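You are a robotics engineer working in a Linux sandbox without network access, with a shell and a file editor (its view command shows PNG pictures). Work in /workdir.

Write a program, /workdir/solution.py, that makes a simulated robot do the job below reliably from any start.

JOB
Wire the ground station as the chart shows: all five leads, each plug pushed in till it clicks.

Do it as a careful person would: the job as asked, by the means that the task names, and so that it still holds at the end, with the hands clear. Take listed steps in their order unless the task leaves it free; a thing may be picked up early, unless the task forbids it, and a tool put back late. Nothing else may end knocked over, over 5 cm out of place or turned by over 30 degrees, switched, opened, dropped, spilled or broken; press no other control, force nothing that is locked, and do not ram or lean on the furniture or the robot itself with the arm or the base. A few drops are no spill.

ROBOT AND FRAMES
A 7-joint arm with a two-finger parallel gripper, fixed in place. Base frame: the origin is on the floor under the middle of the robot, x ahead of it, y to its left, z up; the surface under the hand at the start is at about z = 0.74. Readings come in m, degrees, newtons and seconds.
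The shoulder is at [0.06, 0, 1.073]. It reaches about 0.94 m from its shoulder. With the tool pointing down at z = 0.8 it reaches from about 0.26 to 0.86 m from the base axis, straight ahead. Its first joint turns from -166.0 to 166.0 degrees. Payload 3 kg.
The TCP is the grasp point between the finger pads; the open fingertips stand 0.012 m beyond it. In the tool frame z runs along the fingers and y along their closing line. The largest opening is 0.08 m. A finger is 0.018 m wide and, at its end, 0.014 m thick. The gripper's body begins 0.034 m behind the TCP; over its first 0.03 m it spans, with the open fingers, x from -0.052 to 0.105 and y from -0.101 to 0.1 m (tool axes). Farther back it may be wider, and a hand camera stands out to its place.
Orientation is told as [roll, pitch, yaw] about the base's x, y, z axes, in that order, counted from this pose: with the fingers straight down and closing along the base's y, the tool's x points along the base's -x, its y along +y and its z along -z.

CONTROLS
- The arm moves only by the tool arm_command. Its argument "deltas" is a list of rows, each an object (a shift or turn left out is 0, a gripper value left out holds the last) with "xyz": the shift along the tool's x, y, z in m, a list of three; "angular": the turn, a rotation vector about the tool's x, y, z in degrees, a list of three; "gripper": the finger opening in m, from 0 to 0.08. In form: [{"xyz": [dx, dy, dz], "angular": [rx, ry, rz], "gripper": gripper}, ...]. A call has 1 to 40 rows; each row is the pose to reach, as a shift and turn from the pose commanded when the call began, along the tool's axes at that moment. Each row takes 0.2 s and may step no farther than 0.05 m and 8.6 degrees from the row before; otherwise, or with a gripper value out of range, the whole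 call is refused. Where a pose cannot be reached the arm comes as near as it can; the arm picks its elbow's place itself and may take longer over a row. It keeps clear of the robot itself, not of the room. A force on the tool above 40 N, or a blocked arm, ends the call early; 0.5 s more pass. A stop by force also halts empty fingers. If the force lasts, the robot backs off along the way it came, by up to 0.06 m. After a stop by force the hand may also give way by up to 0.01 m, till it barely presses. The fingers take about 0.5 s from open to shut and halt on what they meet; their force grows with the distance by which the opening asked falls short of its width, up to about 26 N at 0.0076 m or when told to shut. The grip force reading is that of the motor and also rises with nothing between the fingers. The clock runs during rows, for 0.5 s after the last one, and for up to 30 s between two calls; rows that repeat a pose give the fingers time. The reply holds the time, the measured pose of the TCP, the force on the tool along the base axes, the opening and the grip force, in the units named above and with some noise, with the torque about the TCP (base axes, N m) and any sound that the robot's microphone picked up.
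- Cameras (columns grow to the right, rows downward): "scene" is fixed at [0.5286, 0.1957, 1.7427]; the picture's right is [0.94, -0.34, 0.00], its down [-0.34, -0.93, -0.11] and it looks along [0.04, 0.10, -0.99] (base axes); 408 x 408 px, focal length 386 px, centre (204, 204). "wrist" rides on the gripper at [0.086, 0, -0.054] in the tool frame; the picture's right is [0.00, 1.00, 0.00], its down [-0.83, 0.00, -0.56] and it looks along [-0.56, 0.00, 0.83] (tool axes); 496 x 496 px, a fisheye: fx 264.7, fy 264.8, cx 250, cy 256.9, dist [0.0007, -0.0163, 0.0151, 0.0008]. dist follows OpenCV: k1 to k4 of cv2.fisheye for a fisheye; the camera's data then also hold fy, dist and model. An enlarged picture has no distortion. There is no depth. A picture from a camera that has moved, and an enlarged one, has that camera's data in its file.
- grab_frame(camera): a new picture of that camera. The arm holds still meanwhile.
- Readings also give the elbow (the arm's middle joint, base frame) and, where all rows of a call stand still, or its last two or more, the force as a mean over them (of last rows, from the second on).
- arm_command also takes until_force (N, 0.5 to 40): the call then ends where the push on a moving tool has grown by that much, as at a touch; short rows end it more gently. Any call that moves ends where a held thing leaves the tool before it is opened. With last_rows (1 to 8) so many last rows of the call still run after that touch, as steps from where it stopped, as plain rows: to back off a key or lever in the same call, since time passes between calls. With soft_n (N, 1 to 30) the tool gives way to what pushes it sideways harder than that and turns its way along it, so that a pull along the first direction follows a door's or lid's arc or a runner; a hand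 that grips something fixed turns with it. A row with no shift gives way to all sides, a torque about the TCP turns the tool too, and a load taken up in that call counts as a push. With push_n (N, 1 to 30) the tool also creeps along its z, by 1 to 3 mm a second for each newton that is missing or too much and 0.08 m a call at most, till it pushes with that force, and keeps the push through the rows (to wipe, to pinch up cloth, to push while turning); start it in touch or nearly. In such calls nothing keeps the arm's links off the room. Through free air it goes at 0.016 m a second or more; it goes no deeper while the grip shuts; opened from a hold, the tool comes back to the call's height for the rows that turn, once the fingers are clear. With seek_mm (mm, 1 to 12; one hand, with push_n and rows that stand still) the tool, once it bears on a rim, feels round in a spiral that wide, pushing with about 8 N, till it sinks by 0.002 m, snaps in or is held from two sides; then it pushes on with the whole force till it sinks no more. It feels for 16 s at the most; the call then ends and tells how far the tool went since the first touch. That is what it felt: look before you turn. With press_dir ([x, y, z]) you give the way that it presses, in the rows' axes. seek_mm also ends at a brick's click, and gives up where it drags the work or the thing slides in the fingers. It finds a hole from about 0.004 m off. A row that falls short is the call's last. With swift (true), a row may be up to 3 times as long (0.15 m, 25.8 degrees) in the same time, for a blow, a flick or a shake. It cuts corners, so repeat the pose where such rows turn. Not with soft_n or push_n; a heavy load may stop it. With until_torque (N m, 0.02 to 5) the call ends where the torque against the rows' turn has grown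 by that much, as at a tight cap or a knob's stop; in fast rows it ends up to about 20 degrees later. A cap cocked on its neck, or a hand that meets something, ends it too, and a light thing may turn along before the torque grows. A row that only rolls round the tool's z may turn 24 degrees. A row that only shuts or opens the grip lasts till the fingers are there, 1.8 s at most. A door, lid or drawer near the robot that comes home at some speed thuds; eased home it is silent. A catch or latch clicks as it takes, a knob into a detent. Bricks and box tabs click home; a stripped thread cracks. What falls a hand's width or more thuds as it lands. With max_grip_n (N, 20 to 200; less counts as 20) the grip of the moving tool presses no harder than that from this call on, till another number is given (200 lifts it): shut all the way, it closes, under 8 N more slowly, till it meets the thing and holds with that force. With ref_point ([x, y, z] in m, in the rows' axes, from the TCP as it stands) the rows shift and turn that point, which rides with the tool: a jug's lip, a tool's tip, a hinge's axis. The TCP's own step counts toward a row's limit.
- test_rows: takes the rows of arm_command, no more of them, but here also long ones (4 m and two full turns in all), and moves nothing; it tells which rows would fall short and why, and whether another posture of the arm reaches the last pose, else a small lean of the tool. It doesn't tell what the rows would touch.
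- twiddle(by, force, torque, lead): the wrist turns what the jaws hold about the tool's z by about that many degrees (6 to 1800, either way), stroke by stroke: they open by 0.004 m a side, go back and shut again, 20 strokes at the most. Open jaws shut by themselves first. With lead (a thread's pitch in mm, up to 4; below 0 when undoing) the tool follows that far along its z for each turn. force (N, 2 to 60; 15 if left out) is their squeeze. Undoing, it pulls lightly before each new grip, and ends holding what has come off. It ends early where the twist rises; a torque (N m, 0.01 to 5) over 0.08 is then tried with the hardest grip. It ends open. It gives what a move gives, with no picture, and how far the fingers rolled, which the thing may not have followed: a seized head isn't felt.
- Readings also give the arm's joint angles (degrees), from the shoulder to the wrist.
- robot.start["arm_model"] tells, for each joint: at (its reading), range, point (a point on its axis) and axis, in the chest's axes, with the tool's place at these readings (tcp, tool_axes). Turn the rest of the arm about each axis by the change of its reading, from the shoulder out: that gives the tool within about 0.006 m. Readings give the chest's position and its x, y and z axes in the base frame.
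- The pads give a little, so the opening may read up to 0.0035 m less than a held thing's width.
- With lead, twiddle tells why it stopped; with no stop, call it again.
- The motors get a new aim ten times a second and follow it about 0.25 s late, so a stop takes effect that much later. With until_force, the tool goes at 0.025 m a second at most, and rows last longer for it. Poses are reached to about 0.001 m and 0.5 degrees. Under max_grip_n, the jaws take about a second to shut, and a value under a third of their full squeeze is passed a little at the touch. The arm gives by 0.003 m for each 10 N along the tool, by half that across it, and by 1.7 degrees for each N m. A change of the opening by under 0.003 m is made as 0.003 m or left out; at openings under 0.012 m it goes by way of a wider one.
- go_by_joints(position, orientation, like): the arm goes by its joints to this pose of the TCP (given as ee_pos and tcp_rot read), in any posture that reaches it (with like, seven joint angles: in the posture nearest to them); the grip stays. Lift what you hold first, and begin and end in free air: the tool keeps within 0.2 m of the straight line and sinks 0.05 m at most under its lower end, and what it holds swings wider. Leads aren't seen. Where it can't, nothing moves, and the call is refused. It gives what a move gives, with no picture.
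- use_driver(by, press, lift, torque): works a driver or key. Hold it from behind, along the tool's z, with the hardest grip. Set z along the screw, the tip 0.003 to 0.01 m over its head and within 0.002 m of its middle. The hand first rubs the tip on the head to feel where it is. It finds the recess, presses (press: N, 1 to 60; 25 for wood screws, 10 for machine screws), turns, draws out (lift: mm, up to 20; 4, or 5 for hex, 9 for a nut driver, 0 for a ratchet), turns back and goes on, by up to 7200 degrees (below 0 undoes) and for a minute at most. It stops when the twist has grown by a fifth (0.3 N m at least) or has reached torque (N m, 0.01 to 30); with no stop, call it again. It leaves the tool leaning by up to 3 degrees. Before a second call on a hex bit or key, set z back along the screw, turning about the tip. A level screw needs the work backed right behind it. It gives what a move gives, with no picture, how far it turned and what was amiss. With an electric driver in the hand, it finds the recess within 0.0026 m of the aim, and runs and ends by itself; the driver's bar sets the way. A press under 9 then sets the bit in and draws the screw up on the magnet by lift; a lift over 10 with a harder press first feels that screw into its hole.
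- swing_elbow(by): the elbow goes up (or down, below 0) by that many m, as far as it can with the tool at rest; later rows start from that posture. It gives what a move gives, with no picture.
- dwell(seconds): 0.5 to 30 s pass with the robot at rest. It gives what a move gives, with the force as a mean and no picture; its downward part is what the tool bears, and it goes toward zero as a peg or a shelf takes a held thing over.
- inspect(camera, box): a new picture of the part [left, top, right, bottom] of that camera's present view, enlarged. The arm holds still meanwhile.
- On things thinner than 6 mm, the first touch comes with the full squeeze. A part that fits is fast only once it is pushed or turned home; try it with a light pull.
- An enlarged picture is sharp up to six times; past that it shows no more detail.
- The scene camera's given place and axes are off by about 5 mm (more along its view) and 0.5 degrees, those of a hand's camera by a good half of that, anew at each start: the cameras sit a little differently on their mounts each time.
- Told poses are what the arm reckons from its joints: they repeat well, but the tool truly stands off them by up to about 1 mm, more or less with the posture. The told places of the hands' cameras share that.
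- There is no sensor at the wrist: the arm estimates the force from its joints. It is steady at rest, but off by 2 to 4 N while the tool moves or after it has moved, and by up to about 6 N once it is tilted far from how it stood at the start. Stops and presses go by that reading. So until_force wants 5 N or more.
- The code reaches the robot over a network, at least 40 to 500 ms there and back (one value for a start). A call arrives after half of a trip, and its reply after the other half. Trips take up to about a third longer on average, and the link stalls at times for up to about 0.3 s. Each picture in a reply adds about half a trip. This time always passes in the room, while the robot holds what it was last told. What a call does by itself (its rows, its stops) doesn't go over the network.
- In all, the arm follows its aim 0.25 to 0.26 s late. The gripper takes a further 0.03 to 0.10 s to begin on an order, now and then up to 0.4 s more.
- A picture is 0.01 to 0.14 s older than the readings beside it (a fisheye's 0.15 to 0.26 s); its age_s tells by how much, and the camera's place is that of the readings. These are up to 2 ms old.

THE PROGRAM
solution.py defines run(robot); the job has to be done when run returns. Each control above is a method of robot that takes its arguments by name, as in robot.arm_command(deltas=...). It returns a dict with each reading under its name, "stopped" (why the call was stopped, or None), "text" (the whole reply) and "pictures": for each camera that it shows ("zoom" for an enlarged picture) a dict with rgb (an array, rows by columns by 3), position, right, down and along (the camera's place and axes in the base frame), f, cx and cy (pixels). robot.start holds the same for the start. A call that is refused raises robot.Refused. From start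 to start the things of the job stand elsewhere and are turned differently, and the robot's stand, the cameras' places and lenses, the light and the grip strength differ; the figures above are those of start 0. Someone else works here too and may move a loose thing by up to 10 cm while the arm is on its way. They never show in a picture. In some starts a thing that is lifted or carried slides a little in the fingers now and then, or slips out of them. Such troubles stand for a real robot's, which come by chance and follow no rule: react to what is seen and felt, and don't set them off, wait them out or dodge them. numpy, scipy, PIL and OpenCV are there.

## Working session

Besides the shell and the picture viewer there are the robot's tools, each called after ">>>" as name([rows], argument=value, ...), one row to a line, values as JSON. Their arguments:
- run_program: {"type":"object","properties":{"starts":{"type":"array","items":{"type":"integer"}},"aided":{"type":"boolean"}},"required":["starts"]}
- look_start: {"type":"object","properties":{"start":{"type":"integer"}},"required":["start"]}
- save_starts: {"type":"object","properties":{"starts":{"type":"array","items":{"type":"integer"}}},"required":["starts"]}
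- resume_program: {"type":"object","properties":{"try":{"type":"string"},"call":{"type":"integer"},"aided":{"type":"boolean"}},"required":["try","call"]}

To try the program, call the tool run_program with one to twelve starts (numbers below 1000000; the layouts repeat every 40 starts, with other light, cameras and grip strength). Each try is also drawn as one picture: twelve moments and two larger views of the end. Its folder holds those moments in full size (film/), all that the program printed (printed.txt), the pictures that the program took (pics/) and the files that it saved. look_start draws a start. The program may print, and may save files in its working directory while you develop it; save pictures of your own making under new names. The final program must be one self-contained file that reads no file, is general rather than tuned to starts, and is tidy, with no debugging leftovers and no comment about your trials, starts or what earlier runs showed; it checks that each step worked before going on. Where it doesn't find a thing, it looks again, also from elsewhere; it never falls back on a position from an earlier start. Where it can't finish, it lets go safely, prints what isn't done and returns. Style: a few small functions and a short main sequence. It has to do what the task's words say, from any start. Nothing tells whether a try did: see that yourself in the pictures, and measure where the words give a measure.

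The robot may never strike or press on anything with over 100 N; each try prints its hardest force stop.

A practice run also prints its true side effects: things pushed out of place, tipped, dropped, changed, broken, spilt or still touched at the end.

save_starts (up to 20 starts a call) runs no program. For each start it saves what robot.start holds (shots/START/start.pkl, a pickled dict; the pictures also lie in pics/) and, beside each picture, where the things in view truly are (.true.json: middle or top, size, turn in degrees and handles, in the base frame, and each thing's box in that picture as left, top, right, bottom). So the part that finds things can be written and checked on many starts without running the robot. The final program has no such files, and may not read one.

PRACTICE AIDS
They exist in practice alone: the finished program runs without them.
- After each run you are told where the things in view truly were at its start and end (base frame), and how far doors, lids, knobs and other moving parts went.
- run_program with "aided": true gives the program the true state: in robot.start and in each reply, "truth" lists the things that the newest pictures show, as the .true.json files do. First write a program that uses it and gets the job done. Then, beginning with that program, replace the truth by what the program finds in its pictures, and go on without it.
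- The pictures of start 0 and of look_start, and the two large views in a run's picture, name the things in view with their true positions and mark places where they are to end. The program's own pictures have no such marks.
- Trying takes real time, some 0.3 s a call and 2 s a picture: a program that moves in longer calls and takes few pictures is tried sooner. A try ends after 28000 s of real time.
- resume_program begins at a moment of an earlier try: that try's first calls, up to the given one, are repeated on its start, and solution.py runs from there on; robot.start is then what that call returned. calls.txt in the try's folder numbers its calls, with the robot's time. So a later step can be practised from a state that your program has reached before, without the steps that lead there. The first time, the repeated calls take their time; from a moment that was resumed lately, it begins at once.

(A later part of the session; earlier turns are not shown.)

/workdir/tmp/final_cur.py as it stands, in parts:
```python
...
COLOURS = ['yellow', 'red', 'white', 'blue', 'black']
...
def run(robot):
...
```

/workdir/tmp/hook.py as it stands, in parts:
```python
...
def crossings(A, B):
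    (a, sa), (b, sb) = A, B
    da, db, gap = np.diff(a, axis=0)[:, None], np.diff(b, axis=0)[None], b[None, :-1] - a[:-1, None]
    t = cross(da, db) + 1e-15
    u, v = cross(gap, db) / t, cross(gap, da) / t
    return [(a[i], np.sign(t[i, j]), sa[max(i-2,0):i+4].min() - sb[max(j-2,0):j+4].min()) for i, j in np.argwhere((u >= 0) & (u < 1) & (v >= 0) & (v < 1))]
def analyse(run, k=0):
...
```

```bash
cd /workdir && cat solution.py | sed -n 811,1200p
```

```text
        spots.append((cost, points, place, max(plug.pose[2, 3], 5 * MM) + plug.kind.height / 2, yaw_of(plug.pose),
                      skew, width, False))
    for count, spot in enumerate(follow_cable(scene.points[scene.colours == plug.colour], plug)[1:11]):
        points, place = strangers(scene, plug, spot, CABLE / 2), spot[:3, 3] * (1, 1, 0)
        place[2] = max(spot[2, 3] - 7 * MM, -0.3 * MM)
        spots += [(6 + 0.4 * count + abs(skew) / 20, points, place, spot[2, 3] + CABLE, yaw_of(spot),
                   skew, CABLE + 3 * MM, True) for skew in (0, -20, 20, -40, 40)]
    for cost, points, place, top, heading, skew, width, by_cable in spots:
        slant = np.radians(abs(skew))
        opening = width / np.cos(slant) + 2 * FINGER_HALF * np.tan(slant) + 6 * MM
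        for lean in (0, 3, 6, 10, 13):
            tool = low_hand(place, heading + skew, lean)
            at_socket = hand(mouth(socket) + (0, -0.008, 0.007), 0, lean)
            if has_room(arm, fixed, tool, opening) and (by_cable or arm.overreach(at_socket)[0] < 0):
                ways = way_in(points, place, top, heading + skew, opening)
                extra, offset = next(way for way in ways if has_room(arm, fixed, shifted(tool, way[1]), opening))
                yield Grasp(cost + extra + (lean / 8) ** 2, plug, tool, shifted(tool, offset), opening, by_cable)
                break


def pairings(scene):
    """Each loose plug with its socket, such that a lead with like ends does not cross itself."""
    for socket in SOCKETS:
        sockets = [other for other in SOCKETS if fits(socket, other) and scene.outs[other] == np.inf]
        plugs = [plug for plug in scene.plugs if fits(plug, socket)]
        if plugs and socket in sockets:
            rightward = sum(plug.pose[:3, 0] for plug in plugs) + 0.5 * X
            plugs.sort(key=lambda plug: apply(plug.pose, -0.07 * Y) @ rightward)
            yield plugs[min(sockets.index(socket), len(plugs) - 1)], socket


def drawback(scene, plug, socket):
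    """How much harder this plug, if it goes in next, makes the rest of the job.

    Its lead will hang over the plugs under its arch, and sweep others along on its way there.
    """
    other = next(other for other in SOCKETS if other.colour == socket.colour and other != socket)
    part = np.linspace(0, 1, 60)
    arch = np.c_[socket.x + (other.x - socket.x) * part ** 2 * (3 - 2 * part), -0.03 - 0.57 * part * (1 - part)]
    covered = sum(ramp(np.linalg.norm(arch - loose.pose[:2, 3], axis=1).min(), 0.035, 0.015)
                  * (5 if loose.colour == 'white' else 2) for loose in scene.plugs if loose.colour != plug.colour)
    if scene.outs[other] < np.inf:
        return covered
    middle = np.mean([loose.pose[:2, 3] for loose in scene.plugs if loose.colour == plug.colour], 0)
    way = np.linalg.norm((middle - ((socket.x + other.x) / 2, 0)) * (0.6, 1))
    return covered + 70 * way + 15 * (other == SOCKETS[0]) + 5 * (other == SOCKETS[-1])


def choose(arm, scene, tried):
    """The best grasp and its socket; grasps like those already tried count as worse."""
    options = []
    for plug, socket in pairings(scene):
        cost = drawback(scene, plug, socket)
        for grasp in grasps(arm, scene, plug, socket):
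            near = 0.03 if grasp.by_cable else 0.012
            again = sum(2.5 * ramp(np.linalg.norm((old.tool - grasp.tool)[:3, 3]), near, 0.003)
                        + 2 * (old.by_cable == grasp.by_cable and overlap(old.plug, plug))
                        for old in tried if old.plug.colour == plug.colour)
            options.append((cost + grasp.cost + again, grasp, socket))
    return min(options, key=lambda option: option[0], default=(0, None, None))[1:]


def pushed_along(points, start, move):
    """For each point, how far shut fingers would push it on a straight move."""
    far = np.linalg.norm(move[:2])
    ahead, aside = ((points - start)[:, :2] @ [[move[0], -move[1]], [move[1], move[0]]] / far).T
    return (far + 0.012 - ahead) * ((ahead > 0) & (abs(aside) < 0.018))


def parking(arm, scene, plug, tool, tries, dragged):
    """A pose for the tool that brings the plug to a place where it is easy to take.

    The more tries it has taken, the farther the plug is brought. The farther back the cable is
    held, the more the plug follows only a pull along it.
    """
    fixed, least = walls(scene), 0.015 + 0.011 * (tries % 6)
    grip = np.linalg.inv(pose(plug.pose[:3, 3], euler('z', yaw_of(plug.pose)))) @ tool
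    points = strangers(scene, plug, plug.pose, 0.012, 0.2)
    back = (tool - plug.pose)[:3, 3] * (1, 1, 0)
    trailing = ramp(np.linalg.norm(back), 0.025, 0.08)
    heading = yaw_of(plug.pose)
    heading -= np.clip(heading - np.clip(heading, -15, 15), -45, 45) * (1 - trailing)
    opening, options = plug.kind.width + 0.012, []
    for x, y in itertools.product(np.arange(0.01, 0.58, 0.01), np.arange(-0.2, -0.055, 0.01)):
        move = np.array([x, y, 0]) - plug.pose[:3, 3] * (1, 1, 0)
        far = np.linalg.norm(move)
        if least < far < (least + 0.065 if dragged else 0.16):
            target = pose((x, y, plug.kind.height / 2), euler('z', heading)) @ grip
            if all(has_room(arm, fixed, each, opening) for each in (target, low_hand((x, y, 0), heading, 3))):
                cost = 30 * far + 0.1 * min(crowding(points, (x, y, 0), heading, opening, 0.012).sum(), 80)
                if dragged:
                    pushed = pushed_along(points, tool[:3, 3], (target - tool)[:3, 3])
                    cost += 0.3 * ramp(pushed, 0.012, 0.045).sum()
                    cost += 200 * trailing * (far - move @ back / np.linalg.norm(back))
                options.append((cost, target))
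    return min(options, key=lambda option: option[0], default=(0, shifted(tool, -0.03 * Y)))[1]


# ---------------------------------------------------------------- handling the plugs

CARRY_Z, ROUNDS = 0.066, 80
# Where to feel for a socket's mouth, in millimetres across and up from the first guess.
PROBES = [(0, 0), (0, 1.5), (0, -1.5), (1.3, 0), (-1.3, 0), (0, 3), (0, -3)]


def at_height(tool, height):
    return shifted(tool, (height - tool[2, 3]) * Z)


def let_go(arm, width):
    """Opens the fingers and takes the hand up."""
    arm.move(arm.command, rest=1, grip=min(width + 0.012, 0.08))
    arm.move(at_height(arm.command, max(arm.command[2, 3], 0.09)), step=0.015)


def reach_for(arm, grasp):
    """Brings the open fingers round the plug or its cable; tells whether they got there."""
    above = at_height(grasp.entry, max(grasp.entry[2, 3] + 0.018, 0.056))
    if not arm.move(at_height(grasp.entry, 0.1), above, rest=1, step=0.04, grip=grasp.opening):
        return False
    arm.trim(above, 0.5 * MM)
    lag = arm.command[:3, 3] - above[:3, 3]
    level = max(grasp.entry[2, 3], grasp.tool[2, 3] + 2.5 * MM)
    for target, step in ((at_height(grasp.entry, level), 3), (at_height(grasp.tool, level), 3), (grasp.tool, 1.3)):
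        if not any(arm.move(shifted(target, lag), step=step * MM, until_force=9) for _ in range(2)):
            break
    return np.linalg.norm((arm.measured - grasp.tool)[:3, 3]) < 5.5 * MM


def holds(arm, width):
    return -2.5 * MM < arm.gap - width < 0.5 * MM


def shut_on(arm, width):
    """Shuts the fingers; tells whether they hold something that wide."""
    if not arm.move(arm.command, grip=0):
        arm.move(arm.command, grip=0)
    return holds(arm, width)


def off_the_table(arm):
    """How far the fingertips stand above their lowest grasp."""
    return (arm.measured - low_hand(0 * Z, 0, lean_of(arm.measured)))[2, 3]


def press_down(arm):
    """Presses what the fingers hold on to the table."""
    low = at_height(arm.command, FINGERTIP - 5 * MM)
    for force in (16, 20, 24):
        arm.move(low, step=0.002, until_force=force)
        if off_the_table(arm) < 1.5 * MM:
            break
    arm.move(at_height(arm.command, arm.measured[2, 3]))


def flatten(arm, plug):
    """Holds a propped plug lightly and presses it flat on the table."""
    on_its_nose = 3 * MM - (plug.kind.body / 2 + plug.kind.nose + 3 * MM) * plug.pose[2, 1]
    arm.move(at_height(arm.command, max(max(plug.pose[2, 3], on_its_nose) + FINGERTIP - 4 * MM, arm.command[2, 3])))
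    arm.move(arm.command, grip=plug.kind.width - 1.5 * MM)
    press_down(arm)


def look_at_held(arm, plug):
    return LeadView(arm.look(apply(plug.pose, corners((0, 0, -0.004), (0.02, 0.028, 0.012)))))


def on_edge(arm, kind):
    """Whether the gap of the shut fingers tells of a flat plug that its cable has rolled up on its edge."""
    return (not kind.round and kind.height - 1.5 * MM < arm.gap < kind.width + 1.6 * MM
            and not -1.8 * MM < arm.gap - kind.width < -0.45 * MM)


def sight_held(arm, plug):
    """The held plug, put level where a picture shows it, and the side of it that is rolled up (or 0)."""
    kind = plug.kind
    plug = plug._replace(pose=pose(arm.measured[:3, 3] * (1, 1, 0), euler('z', heading_of(arm.measured))))
    moves = [pose((0, along * MM, abs(turn[2]) @ (kind.width, 0, kind.height) / 2), turn)
             for turn in (euler('y', roll) for roll in range(-75, 76, 15)) for along in range(-6, 13)]
    move = best_outline([look_at_held(arm, plug)], plug, plug_parts(kind), moves)
    return plug._replace(pose=plug.pose @ pose((0, move[1, 3], kind.height / 2))), np.sign(move[2, 0])


def roll_down(arm, scene, plug, side):
    """Takes the plug aslant in a light grip and draws it along the table, so that its raised side comes down."""
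    width, axis = plug.kind.width, at_height(plug.pose, plug.kind.width / 2)
    opening, tilt = width + 8 * MM, 16
    rise = (opening / 2 + FINGER_THICK) * np.sin(np.radians(tilt)) - 0.8 * MM
    low = low_hand(apply(plug.pose, -2 * MM * Y) * (1, 1, 0), yaw_of(plug.pose), lean_of(arm.command))
    tilted = axis @ pose(turn=euler('y', -tilt * side)) @ np.linalg.inv(axis) @ shifted(low, rise * Z)
    path = [shifted(low, far * side * axis[:3, 0] + up * Z) for far, up in ((0.003, rise - MM), (0.022, 0))]
    if not all(has_room(arm, walls(scene), each, opening) for each in (tilted, *path)):
        return False
    arm.move(arm.command, grip=opening)
    arm.move(tilted, rest=1)
    arm.move(arm.command, rest=1, grip=width - 0.3 * MM)
    arm.move(*path, step=1.5 * MM, until_force=20)
    arm.move(pose(arm.measured[:3, 3], low[:3, :3]))
    shut_on(arm, width)
    press_down(arm)
    return True


def lay_flat(arm, scene, plug):
    """Brings a held plug down from its edge; gives it as it then lies."""
    plug, side = sight_held(arm, plug)
    for _ in range(3):
        if side and on_edge(arm, plug.kind) and roll_down(arm, scene, plug, side):
            plug, side = sight_held(arm, plug)
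    return plug


def lying_in_hand(arm, plug):
    """The plug as the shut fingers have lined it up: level, and on the table or on a cable."""
    tool, height = arm.measured, plug.kind.height / 2
    turn = euler('z', heading_of(tool))
    along = (plug.pose - tool)[:3, 3] @ turn[:, 1]
    if plug.pose[2, 3] > height + 3 * MM and not propped(plug):
        height = plug.pose[2, 3]
    return plug._replace(pose=at_height(pose(tool[:3, 3] + along * turn[:, 1], turn), height))


def take(arm, scene, grasp):
    """Takes hold of a loose plug or its cable; gives the plug as it then lies, or None if that failed."""
    plug = grasp.plug
    if not reach_for(arm, grasp):
        return None
    if grasp.by_cable:
        return plug if shut_on(arm, CABLE) else None
    if propped(plug) and not dangling(plug):
        flatten(arm, plug)
    taken = shut_on(arm, plug.kind.width)
    if on_edge(arm, plug.kind) and off_the_table(arm) < 3 * MM:
        return lay_flat(arm, scene, plug)
    return lying_in_hand(arm, plug) if taken else None


def back_out(arm, scene, plug, entry):
    """Draws the held plug back from under any cable that its nose would take along."""
    across, along, height = apply(np.linalg.inv(plug.pose), scene.points).T
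    tip = plug.kind.body / 2 + plug.kind.nose
    behind = np.where(scene.colours == plug.colour, 0.01, (entry - plug.pose)[:3, 3] @ plug.pose[:3, 1])
    over = ((abs(across) < plug.kind.width / 2 + 3 * MM) & (along < tip + 4 * MM) & (along > behind)
            & (height > np.where(np.isin(scene.colours, (plug.colour, 'white', 'black')), 15 * MM, 4 * MM)))
    if over.sum() >= 15:
        far = tip + 8 * MM - np.percentile(along[over], 10)
        raised = shifted(arm.command, 3 * MM * Z)
        arm.move(raised, shifted(raised, -far * plug.pose[:3, 1] * (1, 1, 0)), step=0.004, until_force=7)


def held_alone(arm, plug):
    """Whether a picture shows the plug between the fingers, with no other lead across its front."""
    view = look_at_held(arm, plug)
    front = silhouette(view, [plug_parts(plug.kind)[0] * (1, 0.7, 1) + 6 * MM * Y], plug.pose)
    shares = {colour: cv2.mean(layer, front)[0] for colour, layer in zip(COLOURS, view.colours)}
    own = shares.pop(plug.colour)
    shares.pop('black', None)
    return own > 0.3 and max(shares.values()) < 0.1


def has_slipped(arm, plug):
    """Whether the plug has left the fingers, or a picture shows its tail sunk out of them."""
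    kind, step = plug.kind, 0.5 * MM
    flanks = grid(np.array([0, -kind.body, -kind.height]) / 2, X, np.array([-0.37, 0.37]) * kind.width,
                  -Z, np.arange(20) * step)
    own = look_at_held(arm, plug).likeness(apply(plug.pose, flanks))[COLOURS.index(plug.colour)]
    return arm.gap < kind.width - 3 * MM or np.nansum(own.min(1)) * step > 4.5 * MM


def press(arm, home):
    """Pushes firmly towards the tool's pose `home` and past it, then eases off."""
    arm.move(shifted(home, 11 * MM * Y), step=1.2 * MM, until_force=23)
    arm.move(shifted(arm.command, (arm.measured - arm.command)[1, 3] * Y))


def push_once(arm, kind, home):
    """Pushes the held plug at its socket; `home` is the tool's pose with the plug in."""
    before = shifted(home, -(kind.nose + 4 * MM) * Y)
    arm.move(before, step=0.01, rest=1)
    arm.trim(before)
    lag = arm.command[:3, 3] - before[:3, 3]
    arm.move(shifted(arm.command, 2 * MM * Y))
    first = len(arm.heard)
    if kind.round:
        arm.move(shifted(home, lag - (kind.nose - 5 * MM) * Y), step=0.8 * MM, until_force=11)
    if not kind.round or (arm.measured - home)[1, 3] > 1.3 * MM - kind.nose:
        press(arm, shifted(home, lag))
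    return arm.heard[first:][-1:] == ['snap']


def push_in(arm, socket, home):
    """Tries the tool's pose `home`, then places round about it, till the plug clicks or slips."""
    plug, nose = seated(socket), socket.kind.nose
    for across, up in PROBES:
        arm.move(shifted(home, (0, -nose - 0.026, 0.012)), step=0.012, rest=1)
        if has_slipped(arm, plug._replace(pose=arm.measured @ np.linalg.inv(home) @ plug.pose)):
            break
        if push_once(arm, socket.kind, shifted(home, MM * (across * X + up * Z))):
            return True
        gave_way = (arm.measured - home)[1, 3] > -MM
        arm.move(shifted(arm.command, (home - arm.command)[1, 3] * Y - (nose + 0.008) * Y), step=0.01)
        if gave_way:
            break
    return False


def lay_down(arm, target, width):
    """Sets what is held down at the tool's pose `target`."""
    arm.move(at_height(arm.command, CARRY_Z), at_height(target, CARRY_Z), step=0.005, until_force=9)
    arm.move(at_height(arm.command, target[2, 3] + MM), step=0.004, until_force=9)
    let_go(arm, width)


def draw_clear(arm, scene, plug, start, tries):
    """Draws a plug, which the tool took at `start`, to a place with more room.

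    A cable that lies on others is lifted over them, unless the fingers' gap tells of two strands.
    """
    lift = start[2, 3] > 0.0155 and arm.gap < CABLE - 0.95 * MM
    target = parking(arm, scene, plug, start, tries, not lift)
    low = low_hand(target[:3, 3] * (1, 1, 0) + 0.004 * Z, heading_of(target), lean_of(target))
    if lift:
        lay_down(arm, low, arm.gap)
    else:
        arm.move(at_height(arm.command, start[2, 3] + 0.004), low, step=0.004, until_force=7)
        let_go(arm, arm.gap)


def plug_in(arm, scene, grasp, socket, tries):
    """Takes a loose plug to its socket; tells whether it clicked home."""
    plug = take(arm, scene, grasp)
    if plug is None:
        let_go(arm, grasp.opening - 0.012)
        return False
    start = arm.measured
    if grasp.by_cable:
        draw_clear(arm, scene, plug, start, tries)
        return False
    held = np.linalg.inv(start) @ plug.pose
    aslant = not holds(arm, plug.kind.width) or (propped(grasp.plug) and off_the_table(arm) > 2 * MM)
    back_out(arm, scene, plug, grasp.entry)
    if aslant or not held_alone(arm, plug._replace(pose=arm.measured @ held)):
        draw_clear(arm, scene, plug, start, tries)
        return False
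    home = seated(socket).pose @ np.linalg.inv(held)
    if (arm.move(at_height(arm.command, CARRY_Z), at_height(shifted(home, -0.08 * Y), CARRY_Z), step=0.018)
            and push_in(arm, socket, home)):
        let_go(arm, socket.kind.width)
        return True
    if arm.gap > 2 * MM:
        lay_down(arm, parking(arm, scene, plug, start, tries, False), socket.kind.width)
    else:
        let_go(arm, socket.kind.width)
    return False


def push_again(arm, socket, anew):
    """Takes the plug that is in the socket and presses it home; `anew`, it draws it out first."""
    lean = next((lean for lean in (0, 3, 6, 10) if arm.overreach(hand(mouth(socket), 0, lean))[0] < 0), 13)
    home = hand(seated(socket).pose[:3, 3] + (0, -3 * MM, 4 * MM), 0, lean)
    tool = shifted(home, -2 * MM * Y)
    taken = (reach_for(arm, Grasp(0, seated(socket), tool, tool, socket.kind.width + 0.014, False))
             and shut_on(arm, socket.kind.width))
    if taken and not anew:
        press(arm, arm.command)
    elif taken:
        arm.move(shifted(arm.command, -(socket.kind.nose + 6 * MM) * Y), step=0.005)
        if not push_in(arm, socket, home):
            lay_down(arm, low_hand((socket.x, -0.11, 0), 0, lean), socket.kind.width)
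            return False
    let_go(arm, socket.kind.width)
    return taken


# ---------------------------------------------------------------- the job

# How far out a latched plug may seem before it is pressed again, and how far it counts as out if unseen.
EASED, ASKEW = 1.9 * MM, 8 * MM


def look_over(arm, shift, bare, last):
    """What lies where. In the `last` check, a plug counts as out of place only if a second look agrees."""
    sounds, views = len(arm.heard), scan(arm, shift)
    while len(arm.heard) > sounds:
        sounds, views = len(arm.heard), scan(arm, shift)
    scene = make_out(views, bare)
    if last and max(scene.outs.values()) > EASED:
        again = make_out(scan(arm, shift - 0.01), bare)
        scene.outs.update({socket: min(scene.outs[socket], again.outs[socket]) for socket in SOCKETS})
    return scene
```

```bash
cd /workdir && cat solution.py | sed -n 1200,1270p; cat tmp/rv.py; cat src/dbg.py src/dbg2.py; ls runs | tail -40
```

```text
    return scene


def still_home(scene, clicked, renewed, heard):
    """Of the sockets whose plugs have clicked, those that have kept them.

    Every snap is one more plug at home and every pop one fewer; the pictures tell which it was.
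    """
    kept = sorted(clicked, key=lambda socket: scene.outs[socket] - 6 * MM * renewed.count(socket))
    return kept[:max(heard.count('snap') - heard.count('pop'), 0)]


def needs_press(socket, out, presses):
    """Whether a latched plug has eased out. The red and black ones show too poorly to go without a press."""
    return out > EASED + 4 * MM * presses or (socket.colour in ('red', 'black') and not presses)


def wire(arm, clicked):
    """Plugs in one end after another, looking the table over each time; `clicked` lists the sockets done."""
    tried, renewed, pressed, bare, blind = [], [], [], None, 0
    for turn in range(ROUNDS + 1):
        shift = (0, 0.012, -0.012)[turn % 3] + 0.02 * min(blind, 2)
        scene = look_over(arm, shift, bare, len(clicked) == len(SOCKETS))
        clicked[:], bare = still_home(scene, clicked, renewed, arm.heard), None
        scene.outs.update({socket: min(scene.outs[socket], ASKEW) for socket in clicked})
        eased = [socket for socket in clicked if needs_press(socket, scene.outs[socket], pressed.count(socket))]
        hanging = [socket for socket in SOCKETS if scene.outs[socket] < np.inf and socket not in clicked]
        if (len(clicked) == len(SOCKETS) and not eased) or blind == 5 or turn == ROUNDS:
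            return
        if len(clicked) == len(SOCKETS):
            pressed += eased
            for socket in eased:
                if not push_again(arm, socket, False) and scene.outs[socket] == ASKEW:
                    clicked.remove(socket)
        elif hanging:
            renewed.append(min(hanging, key=renewed.count))
            if push_again(arm, renewed[-1], True):
                clicked.append(renewed[-1])
            else:
                bare = renewed[-1]
        else:
            grasp, socket = choose(arm, scene, tried)
            if blind and not grasp:
                grasp, socket = choose(arm, scene._replace(plugs=list(lost_ends(scene))), tried)
            blind = 0 if grasp else blind + 1
            if grasp and plug_in(arm, scene, grasp, socket, sum(fits(old.plug, socket) for old in tried)):
                clicked.append(socket)
            elif grasp:
                tried.append(grasp)


def run(robot):
    arm, clicked = Arm(robot), []
    try:
        if find_station(arm):
            wire(arm, clicked)
        else:
            print('The ground station was not found.')
    except robot.Refused as refusal:
        print(f'The robot refused a call: {refusal}')
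        let_go(arm, arm.gap)
    for socket in SOCKETS:
        if socket not in clicked:
            print(f'Not done: the {socket.colour} lead is not plugged into {socket.name}.')
    print(f'{len(clicked)} of {len(SOCKETS)} plugs have clicked home.')
from dev import *
import sys,time
g=lib('a_head','b_arm','c_station','d_survey','e_leads','f_plan'); globals().update({k:v for k,v in g.items() if k not in('project',)})
def rundir(r): return r if '/' in str(r) else sorted(glob.glob('runs/%s'%r if '_' in str(r) else 'runs/%03d_*'%int(r)))[0]
def views_of(ls): return [LeadView(View(load(l['file']),l['frame'],l['mount'])) for l in ls]
def rounds(d):
    L=runlog(rundir(d)); out=[]; prev=None
    for l in L:
        if l['tag']=='scan':
            if prev!='scan' or len(out[-1]['scan'])==6: out.append(dict(scan=[],other=[]))
            out[-1]['scan'].append(l)
        elif out: out[-1]['other'].append(l)
        prev=l['tag']
    return out
def outline(v,p,colour=(255,0,255),im=None,n=2):
    im=v.picture['rgb'].copy() if im is None else im
    cs,_=cv2.findContours(silhouette(v,plug_parts(p.kind)[:n],p.pose),cv2.RETR_EXTERNAL,cv2.CHAIN_APPROX_NONE); cv2.drawContours(im,cs,-1,colour,1); return im
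def crop(v,im,c,half,size=300):
    u=v.project(np.array(c)); r=half*v.picture['f']/np.linalg.norm(c-v.eye)
    M=np.array([[size/2/r,0,size/2-u[0]*size/2/r],[0,size/2/r,size/2-u[1]*size/2/r]])
    return cv2.warpAffine(im,M,(size,size),flags=cv2.INTER_CUBIC)

def show(run,ks,out='tmp/m.png',half=0.07,cols=6,size=300,at=None):
    d=rundir(run); R=rounds(d); S=pickle.load(open(d+'/scenes.pkl','rb')); ims=[]
    for k in ks:
        sc=S[k]; V=views_of(R[k]['scan'])
        c=np.array(at) if at is not None else sc['grasp'][0][:3,3]*(1,1,0.4)
        W=sorted(V,key=lambda v:abs(v.eye[0]-c[0]))[:2]
        quads=[]
        if 'grasp' in sc:
            tool,entry,op=sc['grasp']
            quads=[(apply(t,[(x*9*MM,s*(op/2+y),12*MM) for x,y in((-1,0),(1,0),(1,14*MM),(-1,14*MM))]),col) for t,col in((entry,(0,160,0)),(tool,(0,255,255))) for s in(-1,1)]
        for v in W:
            im=crop(v,v.picture['rgb'],c,half,size); u=v.project(c); r=half*v.picture['f']/np.linalg.norm(c-v.eye)
            for q,col in quads: cv2.polylines(im,[np.int32((v.project(q)-u)*size/2/r+size/2)],True,col,1)
            cv2.putText(im,'r%d'%k,(3,15),0,0.5,(255,0,255),1); ims.append(im)
        im=np.full((size,size,3),60,np.uint8); px=lambda p:np.int32((np.asarray(p)[...,:2]-c[:2])*(-1,1)*size/2/half+size/2)
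        PAL=dict(yellow=(255,255,0),red=(255,0,0),white=(255,255,255),blue=(0,80,255),black=(0,255,0))
        for i in np.argsort(sc['points'][:,2]):
            p=sc['points'][i]; cv2.circle(im,tuple(px(p).tolist()),2,(np.array(PAL[sc['colours'][i]])*(0.35+0.65*min(p[2]/0.036,1))).tolist(),-1)
        for q,col in quads: cv2.polylines(im,[px(q)],True,col,1)
        for colr,kd,P,s in sc['plugs']:
            w,l=kd[1]/2,kd[3]/2; cv2.polylines(im,[px(apply(P,[(-w,-l,0),(w,-l,0),(w,l,0),(0,l+kd[4],0),(-w,l,0)]))],True,(255,0,255),1)
        ims.append(im)
    montage(ims,out,cols)
def overview(run,k,size=(900,420)):
    V=views_of(rounds(run)[k]['scan']); V.sort(key=lambda v:v.eye[0])
    P=grid(np.array([0.25,-0.12,0.015]),-X,span(0.33,0.66/size[0]),Y,span(0.33*size[1]/size[0],0.66/size[0]))
    W=[V[0],V[2],V[4]]; near=np.argmin([abs(P[...,0]-v.eye[0]) for v in W],0)
    S=[v.sample(P) for v in W]; im=np.choose(near[...,None],S).astype(np.uint8)
    cv2.putText(im,'%s r%d'%(run,k),(3,15),0,0.5,(255,0,255),1); return im
if __name__=='__main__':
    if sys.argv[1]=='o': montage([overview(sys.argv[2],int(k)) for k in sys.argv[3:]],'tmp/m.png',2)
    else: show(sys.argv[1],[int(k) for k in sys.argv[2:]])

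# ---- development only
import pickle, time
LOG=[]; _look=Arm.look; _send=Arm.send; _adjust=adjust; _sight=sight_sockets
def _truth(arm,T):
    out=[]
    for t in T or []:
        if 'plug' in t['name']:
            yaw=np.degrees(np.arctan2(arm.frame[1,0],arm.frame[0,0]))
            out.append(dict(colour=t['name'].split()[0],c=apply(np.linalg.inv(arm.frame),t['centre']),heading=(t['yaw']-yaw+180)%360-180,tilt=t['tilt'],size=t['size']))
    return out
class Spy:
    def __init__(s,robot): s._r=robot; s.start=robot.start; s.Refused=robot.Refused; s.n=0; s.truth=None; s.arm=None
    def __getattr__(s,name):
        def call(**kw):
            r=getattr(s._r,name)(**kw); s.n+=1
            if r.get('pictures'): s.truth=r.get('truth')
            return r
        return call
def look(arm,points):
    import sys
    v=_look(arm,points)
    LOG.append(dict(n=arm.robot.n,tag=sys._getframe(1).f_code.co_name,frame=arm.frame.copy(),mount=arm.mount.copy(),tool=arm.measured,gap=arm.gap,truth=_truth(arm,arm.robot.truth),note=dict(NOTE)))
    return v
NOTE={}
Arm.look=look
HEARD=[]
def send(arm,path,grip=None,**o):
    ok=_send(arm,path,grip,**o)
    for l in arm.reading['text'].splitlines():
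        if l.startswith('heard') and l!='heard: snap': ROUND.append('<%s@%d>'%(l[7:],arm.robot.n))
    st=arm.reading['stopped']
    if st and 'as much as was asked' not in st: print('   !! call',arm.robot.n,st[:150],arm.reading['wrist_force'])
    elif 'out of reach' in arm.reading['text']: print('   !! reach',arm.robot.n,[l for l in arm.reading['text'].splitlines() if 'out of reach' in l][0][44:])
    elif ok and np.linalg.norm(arm.measured[:3,3]-path[-1][:3,3])>0.009: print('   !! short',arm.robot.n,arm.measured[:3,3]-path[-1][:3,3])
    return ok
Arm.send=send
def adjust(arm,s):
    e=_adjust(arm,s); NOTE['cal']=(len(s),e); SIGHT[:]=[(p,t,{k:v for k,v in pic.items() if k!='rgb'},px) for p,t,pic,px in s]; return e
SIGHT=[]
def dump():
    pickle.dump(LOG,open('log.pkl','wb')); pickle.dump(SIGHT,open('sight.pkl','wb'))
np.set_printoptions(suppress=True,precision=4,legacy='1.25')

# ---- development only
ROUND=[]; SCENES=[]
def report(**k): ROUND.append(' '.join('%s %.2f'%(a[:3],b) if abs(b)<1.2 else '%s %.1f'%(a[:3],b) for a,b in k.items()))
def _wrap(name,after):
    f=globals()[name]
    def g(*a,**k):
        r=f(*a,**k); after(r,*a); return r
    globals()[name]=g
def _scene(r,views,bare):
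    NOTE['round']=NOTE.get('round',-1)+1; SCENES.append(dict(points=r.points.astype(np.float32),colours=r.colours,plugs=[(p.colour,tuple(p.kind),p.pose,p.score) for p in r.plugs],outs=list(r.outs.values()),n=LOG[-1]['n']))
_wrap('make_out',_scene)
def _choose(r,arm,scene,tried):
    g,s=r
    if g is None: print('   nothing to take; plugs',[(p.colour,(p.pose[:3,3]*1e3).round(),round(p.score,2)) for p in scene.plugs]); return
    p=g.plug; d=apply(np.linalg.inv(p.pose),g.tool[:3,3])*1e3; e=(g.entry-g.tool)[:3,3]*1e3
    SCENES[-1]['grasp']=(g.tool,g.entry,g.opening)
    ROUND.append('%d %s (%d,%d,%.0f) h%d s%.2f c%.1f%s'%(SOCKETS.index(s),p.colour[:3],*p.pose[:3,3]*1e3,yaw_of(p.pose),p.score,g.cost,' CABLE' if g.by_cable else '')+(' p%d'%round(pitch_of(p.pose)) if abs(pitch_of(p.pose))>3 else '')+' a%d'%round(d[1])+(' m%d'%round(heading_of(g.tool)-yaw_of(p.pose)) if abs(heading_of(g.tool)-yaw_of(p.pose))>1 else '')+(' l%d'%round(lean_of(g.tool)) if lean_of(g.tool)>1 else '')+(' z%.0f'%(g.tool[2,3]*1e3) if g.tool[2,3]>0.015 else '')+(' e(%d,%d,%d)'%tuple(e) if e.any() else ''))
_wrap('choose',_choose)
_wrap('take',lambda r,arm,sc,g: ROUND.append('| dz %.1f F%.0f gap %.1f%s |'%((arm.measured-g.tool)[2,3]*1e3,arm.reading['wrist_force'][2],(arm.gap-(CABLE if g.by_cable else g.plug.kind.width))*1e3,'' if r else ' MISS')))
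_wrap('parking',lambda r,arm,sc,p,t,n,d: ROUND.append('park (%d,%d)'%tuple(apply(r@np.linalg.inv(t),p.pose[:3,3])[:2]*1e3)))
def _done(r,arm,*a):
    LINES.append(('r%d n%d '%(NOTE['round'],SCENES[-1]['n'])+' '.join(ROUND)+(' OK' if r else ' --'),r and not any(x[0]=='<' for x in ROUND) and sum(x.startswith('dep') for x in ROUND)<=1 and sum(x.startswith('pus') for x in ROUND)==1)); ROUND.clear()
    if VERBOSE or not LINES[-1][1]: print(LINES[-1][0])
LINES=[]
_wrap('plug_in',_done); _wrap('push_again',lambda r,arm,s,anew:(ROUND.insert(0,('AGAIN' if anew else 'PRESS')+' %d out %.1f'%(SOCKETS.index(s),SCENES[-1]['outs'][SOCKETS.index(s)]*1e3)),_done(r,arm)))
_run=run
def run(robot):
    robot=Spy(robot); t0=time.time()
    try: _run(robot)
    finally:
        dump(); pickle.dump(SCENES,open('scenes.pkl','wb')); open('lines.txt','w').write('\n'.join(l for l,_ in LINES))
        print('rounds',len(LINES),'cal %d %.2f'%(NOTE['cal'][0],NOTE['cal'][1]*1e3),'outs',np.round(np.array(SCENES[-1]['outs'])*1e3,1).tolist() if SCENES else '','real',round(time.time()-t0))

_check=held_alone
def held_alone(arm,plug):
    NOTE['plug']=(plug.colour,tuple(plug.kind),plug.pose); r=_check(arm,plug); LOG[-1]['tag']='check_hold'; return r
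064_start225
064_start226
064_start228
064_start229
064_start230
065_start232
065_start233
065_start234
065_start235
065_start236
065_start237
065_start238
065_start239
065_start240
065_start241
065_start242
065_start243
066_start249
066_start262
066_start270
066_start289
066_start299
066_start304
066_start307
066_start308
066_start310
066_start311
066_start312
066_start348
067_start329
067_start347
067_start350
067_start369
067_start387
067_start388
067_start390
067_start427
067_start428
067_start430
067_start468
```

```bash
cd /workdir && sed -i 's/b\[None, :-1\] - a\[:-1, None\]/b[None, :-1] - a[:-1, None] + (1.1e-5, 2.7e-5)/' tmp/hook.py && ./py tmp/hook.py 329 347 388 350 311 262 202 203 2>&1 | tail; python3 tmp/t_ord.py | head -60; cat tmp/t_ord.py
```

```text
Traceback (most recent call last):
  File "/workdir/tmp/hook.py", line 41, in <module>
    t=time.time(); V,field,C,XS=analyse(run)
                                ~~~~~~~^^^^^
  File "/workdir/tmp/hook.py", line 30, in analyse
    d=rundir(run); R={r['scan'][-1]['n']:r for r in rounds(d)}; S=pickle.load(open(d+'/scenes.pkl','rb'))[k]
  File "/workdir/tmp/rv.py", line 4, in rundir
    def rundir(r): return r if '/' in str(r) else sorted(glob.glob('runs/%s'%r if '_' in str(r) else 'runs/%03d_*'%int(r)))[0]
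                                                  ~~~~~~~~~~~~~~~~~~~~~~~~~~~~~~~~~~~~~~~~~~~~~~~~~~~~~~~~~~~~~~~~~~~~~~~~~^^^
IndexError: list index out of range
0 36:9748/1 41:9784/1 42:8497/1
1 22:4897/0 43:4897/0 60:8497/1
2 23:9784/1 43:4897/2 60:8497/0
3 23:4897/1 43:8497/1 60:8479/4
4 23:8497/1 43:4897/1 60:8497/1
5 19:9/0F 20:9487/6F 21:9487/2 36:4897/3 43:9748/1
6 24:4897/0 43:4897/0
7 24:8497/1 25:8497/1 43:8497/1
8 22:4897/2 23:9478/3 43:4897/1
9 24:4897/3 36:9784/2 43:8497/0 66:8497/8 66:8497/8p1 67:974/12p5F 67:978/13p2F
10 24:4897/3 25:8497/0 41:8497/0 43:8497/0
11 24:8497/1 43:4897/0
12 24:4897/1 43:4897/1
13 24:9748/0F 25:9748/2 36:9748/0 41:9748/2 42:9748/1 60:9748/0
14 24:4897/0 44:4897/0
15 22:9784/0 41:9748/1 44:4897/1
16 24:4897/2 44:9748/0
17 24:4897/1 44:4897/0 64:4897/0
18 25:4897/1 41:4897/1 44:4897/1 64:8497/1
19 25:9748/0 36:9748/0 41:9748/8F 42:8497/1 60:8497/1 66:8497/1
20 25:4897/1 44:9748/0 64:9748/0
21 25:4897/1 36:4897/1 44:4897/1 64:9748/0
22 25:4897/0 41:4897/0 44:4897/1 64:4897/0 66:4897/0
23 25:4897/1 41:8497/2 44:8497/1 64:8497/1
24 25:9748/2F 33:8497/2 36:8497/0 42:4897/0 60:8497/1 64:8497/0 66:8497/0p1
25 33:4897/1 44:4897/1 64:9487/1
26 33:9748/1 44:9784/3p1 64:9784/3
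27 33:9748/8p1 36:9748/13p2 41:9748/8 42:9748/8p1 60:9748/6p1 66:9748/28p2 67:8497/2 67:8497/1 67:8497/5p1
28 33:4897/2p1 44:4897/16p1 60:4897/2 64:8497/11p3 66:8497/26p7 66:8497/3 67:9748/0 67:9748/0 67:9748/8p1
29 33:9784/2 64:9784/2
30 22:8497/1 64:8497/47p3F 66:8497/16p2F 66:8497/0 67:9748/0 67:9748/0 67:9748/0
31 33:8497/1 36:8497/1 41:8497/1 42:9748/0 51:9748/0 60:9748/0 66:9748/0
32 33:9748/7p1 36:9748/1 42:9478/2 60:9748/2 66:9748/1
33 22:4897/1F 23:9748/2
34 33:4897/0 41:4897/0 51:4897/1 60:4897/0
35 33:9784/0
36 33:4897/3 42:8497/2
37 21:9874/0
38 33:9478/2
39 22:4897/9p2F 23:4897/1 41:4897/3
import glob,re,collections
T=collections.defaultdict(list)
for f in sorted(glob.glob('runs/*/lines.txt')):
    m=re.match(r'runs/(\d+)_start(\d+)',f)
    if not m: continue
    L=open(f).read().splitlines()
    if not L or not L[0].startswith('r0 n3'): continue
    seq=[];n=0;pops=0
    for l in L:
        q=re.search(r' (\d) (yel|red|whi|blu|bla) \(',l)
        if not q: continue
        if q[2] in('blu','bla'):
            n+=1; pops+=l.count('pop')
            if l.endswith('OK') and q[1] not in seq: seq.append(q[1])
    ok='10 of 10' in open(f.replace('lines.txt','printed.txt')).read()
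    T[int(m[2])%40].append('%s:%s/%d%s%s'%(m[1][1:],''.join(seq),n-4,'p%d'%pops if pops else '','' if ok else 'F'))
for k in sorted(T): print(k,' '.join(T[k]))
```

```bash
cd /workdir && ./py tmp/hook.py 067_start329 067_start347 067_start388 067_start350 066_start311 066_start262 060_start202 060_start203 2>&1 | tail; ls runs/*/scenes.pkl | wc -l;  ls -d runs/0{43,44,60,64,66,67}_* | tr '\n' ' '
```

```text
067_start329 {} 1.3
067_start347 {'yelred': (1, [-0.14, -1.0, -0.91]), 'blubla': (2, [-0.63, 1.0])} 1.2
067_start388 {'redwhi': (1, [-0.99]), 'blubla': (-2, [0.99, -0.42])} 1.3
067_start350 {'redwhi': (-2, [1.01, -0.97]), 'blubla': (-2, [-0.75, -0.86, 1.0, -0.83])} 1.3
066_start311 {'redwhi': (1, [-1.0])} 1.1
066_start262 {'blubla': (0, [1.0, 1.0])} 1.5
060_start202 {'blubla': (1, [-0.77])} 1.5
060_start203 {'blubla': (1, [0.75, 0.55, 0.96])} 1.3
177
runs/043_start161 runs/043_start162 runs/043_start163 runs/043_start164 runs/043_start165 runs/043_start166 runs/043_start167 runs/043_start168 runs/043_start169 runs/043_start170 runs/043_start171 runs/043_start172 runs/044_start174 runs/044_start175 runs/044_start176 runs/044_start177 runs/044_start178 runs/044_start180 runs/044_start181 runs/044_start182 runs/044_start183 runs/044_start185 runs/044_start186 runs/044_start188 runs/060_start201 runs/060_start202 runs/060_start203 runs/060_start204 runs/060_start253 runs/060_start259 runs/060_start264 runs/060_start267 runs/060_start268 runs/060_start271 runs/060_start272 runs/060_start274 runs/064_start217 runs/064_start218 runs/064_start220 runs/064_start221 runs/064_start222 runs/064_start223 runs/064_start224 runs/064_start225 runs/064_start226 runs/064_start228 runs/064_start229 runs/064_start230 runs/066_start249 runs/066_start262 runs/066_start270 runs/066_start289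 runs/066_start299 runs/066_start304 runs/066_start307 runs/066_start308 runs/066_start310 runs/066_start311 runs/066_start312 runs/066_start348 runs/067_start329 runs/067_start347 runs/067_start350 runs/067_start369 runs/067_start387 runs/067_start388 runs/067_start390 runs/067_start427 runs/067_start428 runs/067_start430 runs/067_start468 
```

```bash
cd /workdir && cat > tmp/hook_all.py <<'E'
from hook import *
import re,collections,multiprocessing as mp
def one(run):
    try:
        L=open(run+'/lines.txt').readline()
        if not L.startswith('r0 n3'): return None
        V,field,C,XS=analyse(run)
    except Exception as e: return None
    return int(run.split('start')[1])%40, run[5:8], {a[:3]+b[:3]:(int(sum(s*np.sign(m) for p,s,m in x)),len(x)) for (a,b),x in XS.items() if x}, [c for c in COLOURS if c not in C]
runs=sorted(f[:-11] for f in glob.glob('runs/*/scenes.pkl') if f[5:8]>='033')
with mp.Pool(2) as p: R=[r for r in p.map(one,runs) if r]
T=collections.defaultdict(list)
for l,r,x,miss in R: T[l].append(r[1:]+':'+','.join('%s%+d/%d'%(k,*v) for k,v in x.items() if abs(v[0])>=2 or k=='blubla')+''.join('!'+m[:3] for m in miss))
for l in sorted(T): print(l,' '.join(T[l]))
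E
time ./py tmp/hook_all.py
```

```text
0 36: 41: 42:
1 43: 60:
2 43:blubla+1/1 60:blubla+1/1
3 43:blubla+1/3 60:blubla+1/3
4 43: 60:
5 36: 43:
6 43:
7 43:
8 43:
9 36: 43: 66: 66: 67: 67:blubla+0/2
10 41: 43:
11 43:
12 43:
13 36:yelred-2/2 41:yelred-2/2 42:yelred-2/2 60:yelred-2/2
14 44:
15 41: 44:
16 44:
17 44:blubla+0/2 64:blubla+0/2
18 41:blubla+0/2 44:blubla+0/2 64:blubla+0/2
19 36: 41: 42: 60: 66:
20 44: 64:
21 36:yelred-2/2 44:yelred-2/2 64:yelred-2/2
22 41:blubla+0/2 44:blubla+0/2 64:blubla+0/2 66:blubla+0/2
23 41: 44: 64:
24 33:blubla+1/1 36:blubla+1/1 42:blubla+1/1 60:blubla+1/1 64:blubla+1/1 66:blubla+1/1
25 33: 44: 64:
26 33: 44: 64:
27 33:blubla+2/2 36:blubla+2/2 41:blubla+2/2 42:blubla+2/2 60:blubla+2/2 66:blubla+2/2 67:blubla+2/2 67:blubla+2/2 67:blubla+2/2
28 33:blubla-2/2 44:blubla-2/2 60:blubla-2/2 64:blubla-2/2 66:blubla-2/2 66:blubla-2/2 67:blubla-2/2 67:blubla-2/2 67:blubla-2/2
29 33: 64:
30 64:redwhi-2/2,blubla-2/4 66:redwhi-2/2,blubla-2/4 66:redwhi-2/2,blubla-2/4 67:redwhi-2/2,blubla-2/4 67:redwhi-2/2,blubla-2/4 67:redwhi-2/2,blubla-2/4
31 33: 36: 41: 42: 51: 60: 66:
32 33: 36: 42: 60: 66:
34 33: 41: 51: 60:
35 33:
36 33: 42:
38 33:
39 41:blubla+1/1
real	1m28.108s
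user	2m14.460s
sys	0m16.082s
```

```bash
cd /workdir && for r in 060_start253 042_start133 064_start221 044_start181 067_start350 067_start390 067_start430 066_start310; do echo $r $(grep -oP ' \d (yel|red|whi|blu|bla) |OK$|--$|pop' runs/$r/lines.txt | tr -d ' ' | tr '\n' ' ' | sed 's/ OK/+/g; s/ --/-/g'); done; cat tmp/ed.py; grep -n "Scene(" src/*.py tmp/rv.py
```

```text
060_start253 9bla+ 7bla+ 0yel+ 2yel+ 4blu+ 8blu+ 6whi+ 5red+ 1red+ 3whi- 3whi- 3whi+++++
042_start133
064_start221 0yel+ 2yel+ 9bla+ 7bla+ 3whi+ 6whi+ 4blu+ 8blu+ 1red- 5red- 5red+ 1red- 1red- 1red+++++
044_start181 0yel+ 2yel+ 4blu+ 8blu+ 9bla+ 7bla- 7bla+ 3whi- 3whi+ 6whi+ 5red- 5red+ 1red- 1red+++++
067_start350 3whi+ 6whi+ 1red+ 5red+ 9bla+ 7bla+ 4blu+ 8blu+ 0yel+ 2yel+++++
067_start390 3whi+ 6whi+ 1red+ 5red+ 9bla+ 7bla+ 4blu+ 8blu+ 0yel+ 2yel+++++
067_start430 6whi+ 3whi+ 1red+ 5red+ 9bla+ 7bla+ 4blu+ 8blu+ 0yel+ 2yel+++++
066_start310 6whi+ 3whi+ 1red+ 5red- 5red+ 8blu+ 4blu+ 0yel+ 2yel+ 9bla+ 7bla+++++
def sub(p,*pairs):
    p='/workdir/src/'+p+'.py'; s=open(p).read()
    for a,b in pairs:
        assert s.count(a)==1,(s.count(a),a)
        s=s.replace(a,b)
    open(p,'w').write(s)
def between(p,a,b,new):
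    p='/workdir/src/'+p+'.py'; s=open(p).read(); i=s.index(a); j=s.index(b,i) if b else len(s)
    open(p,'w').write(s[:i]+new+s[j:])
src/e_leads.py:303:    return Scene(points, colours, find_plugs(views, field, floor, cables, empty), outs)grep: runs/042_start133/lines.txt: No such file or directory
```

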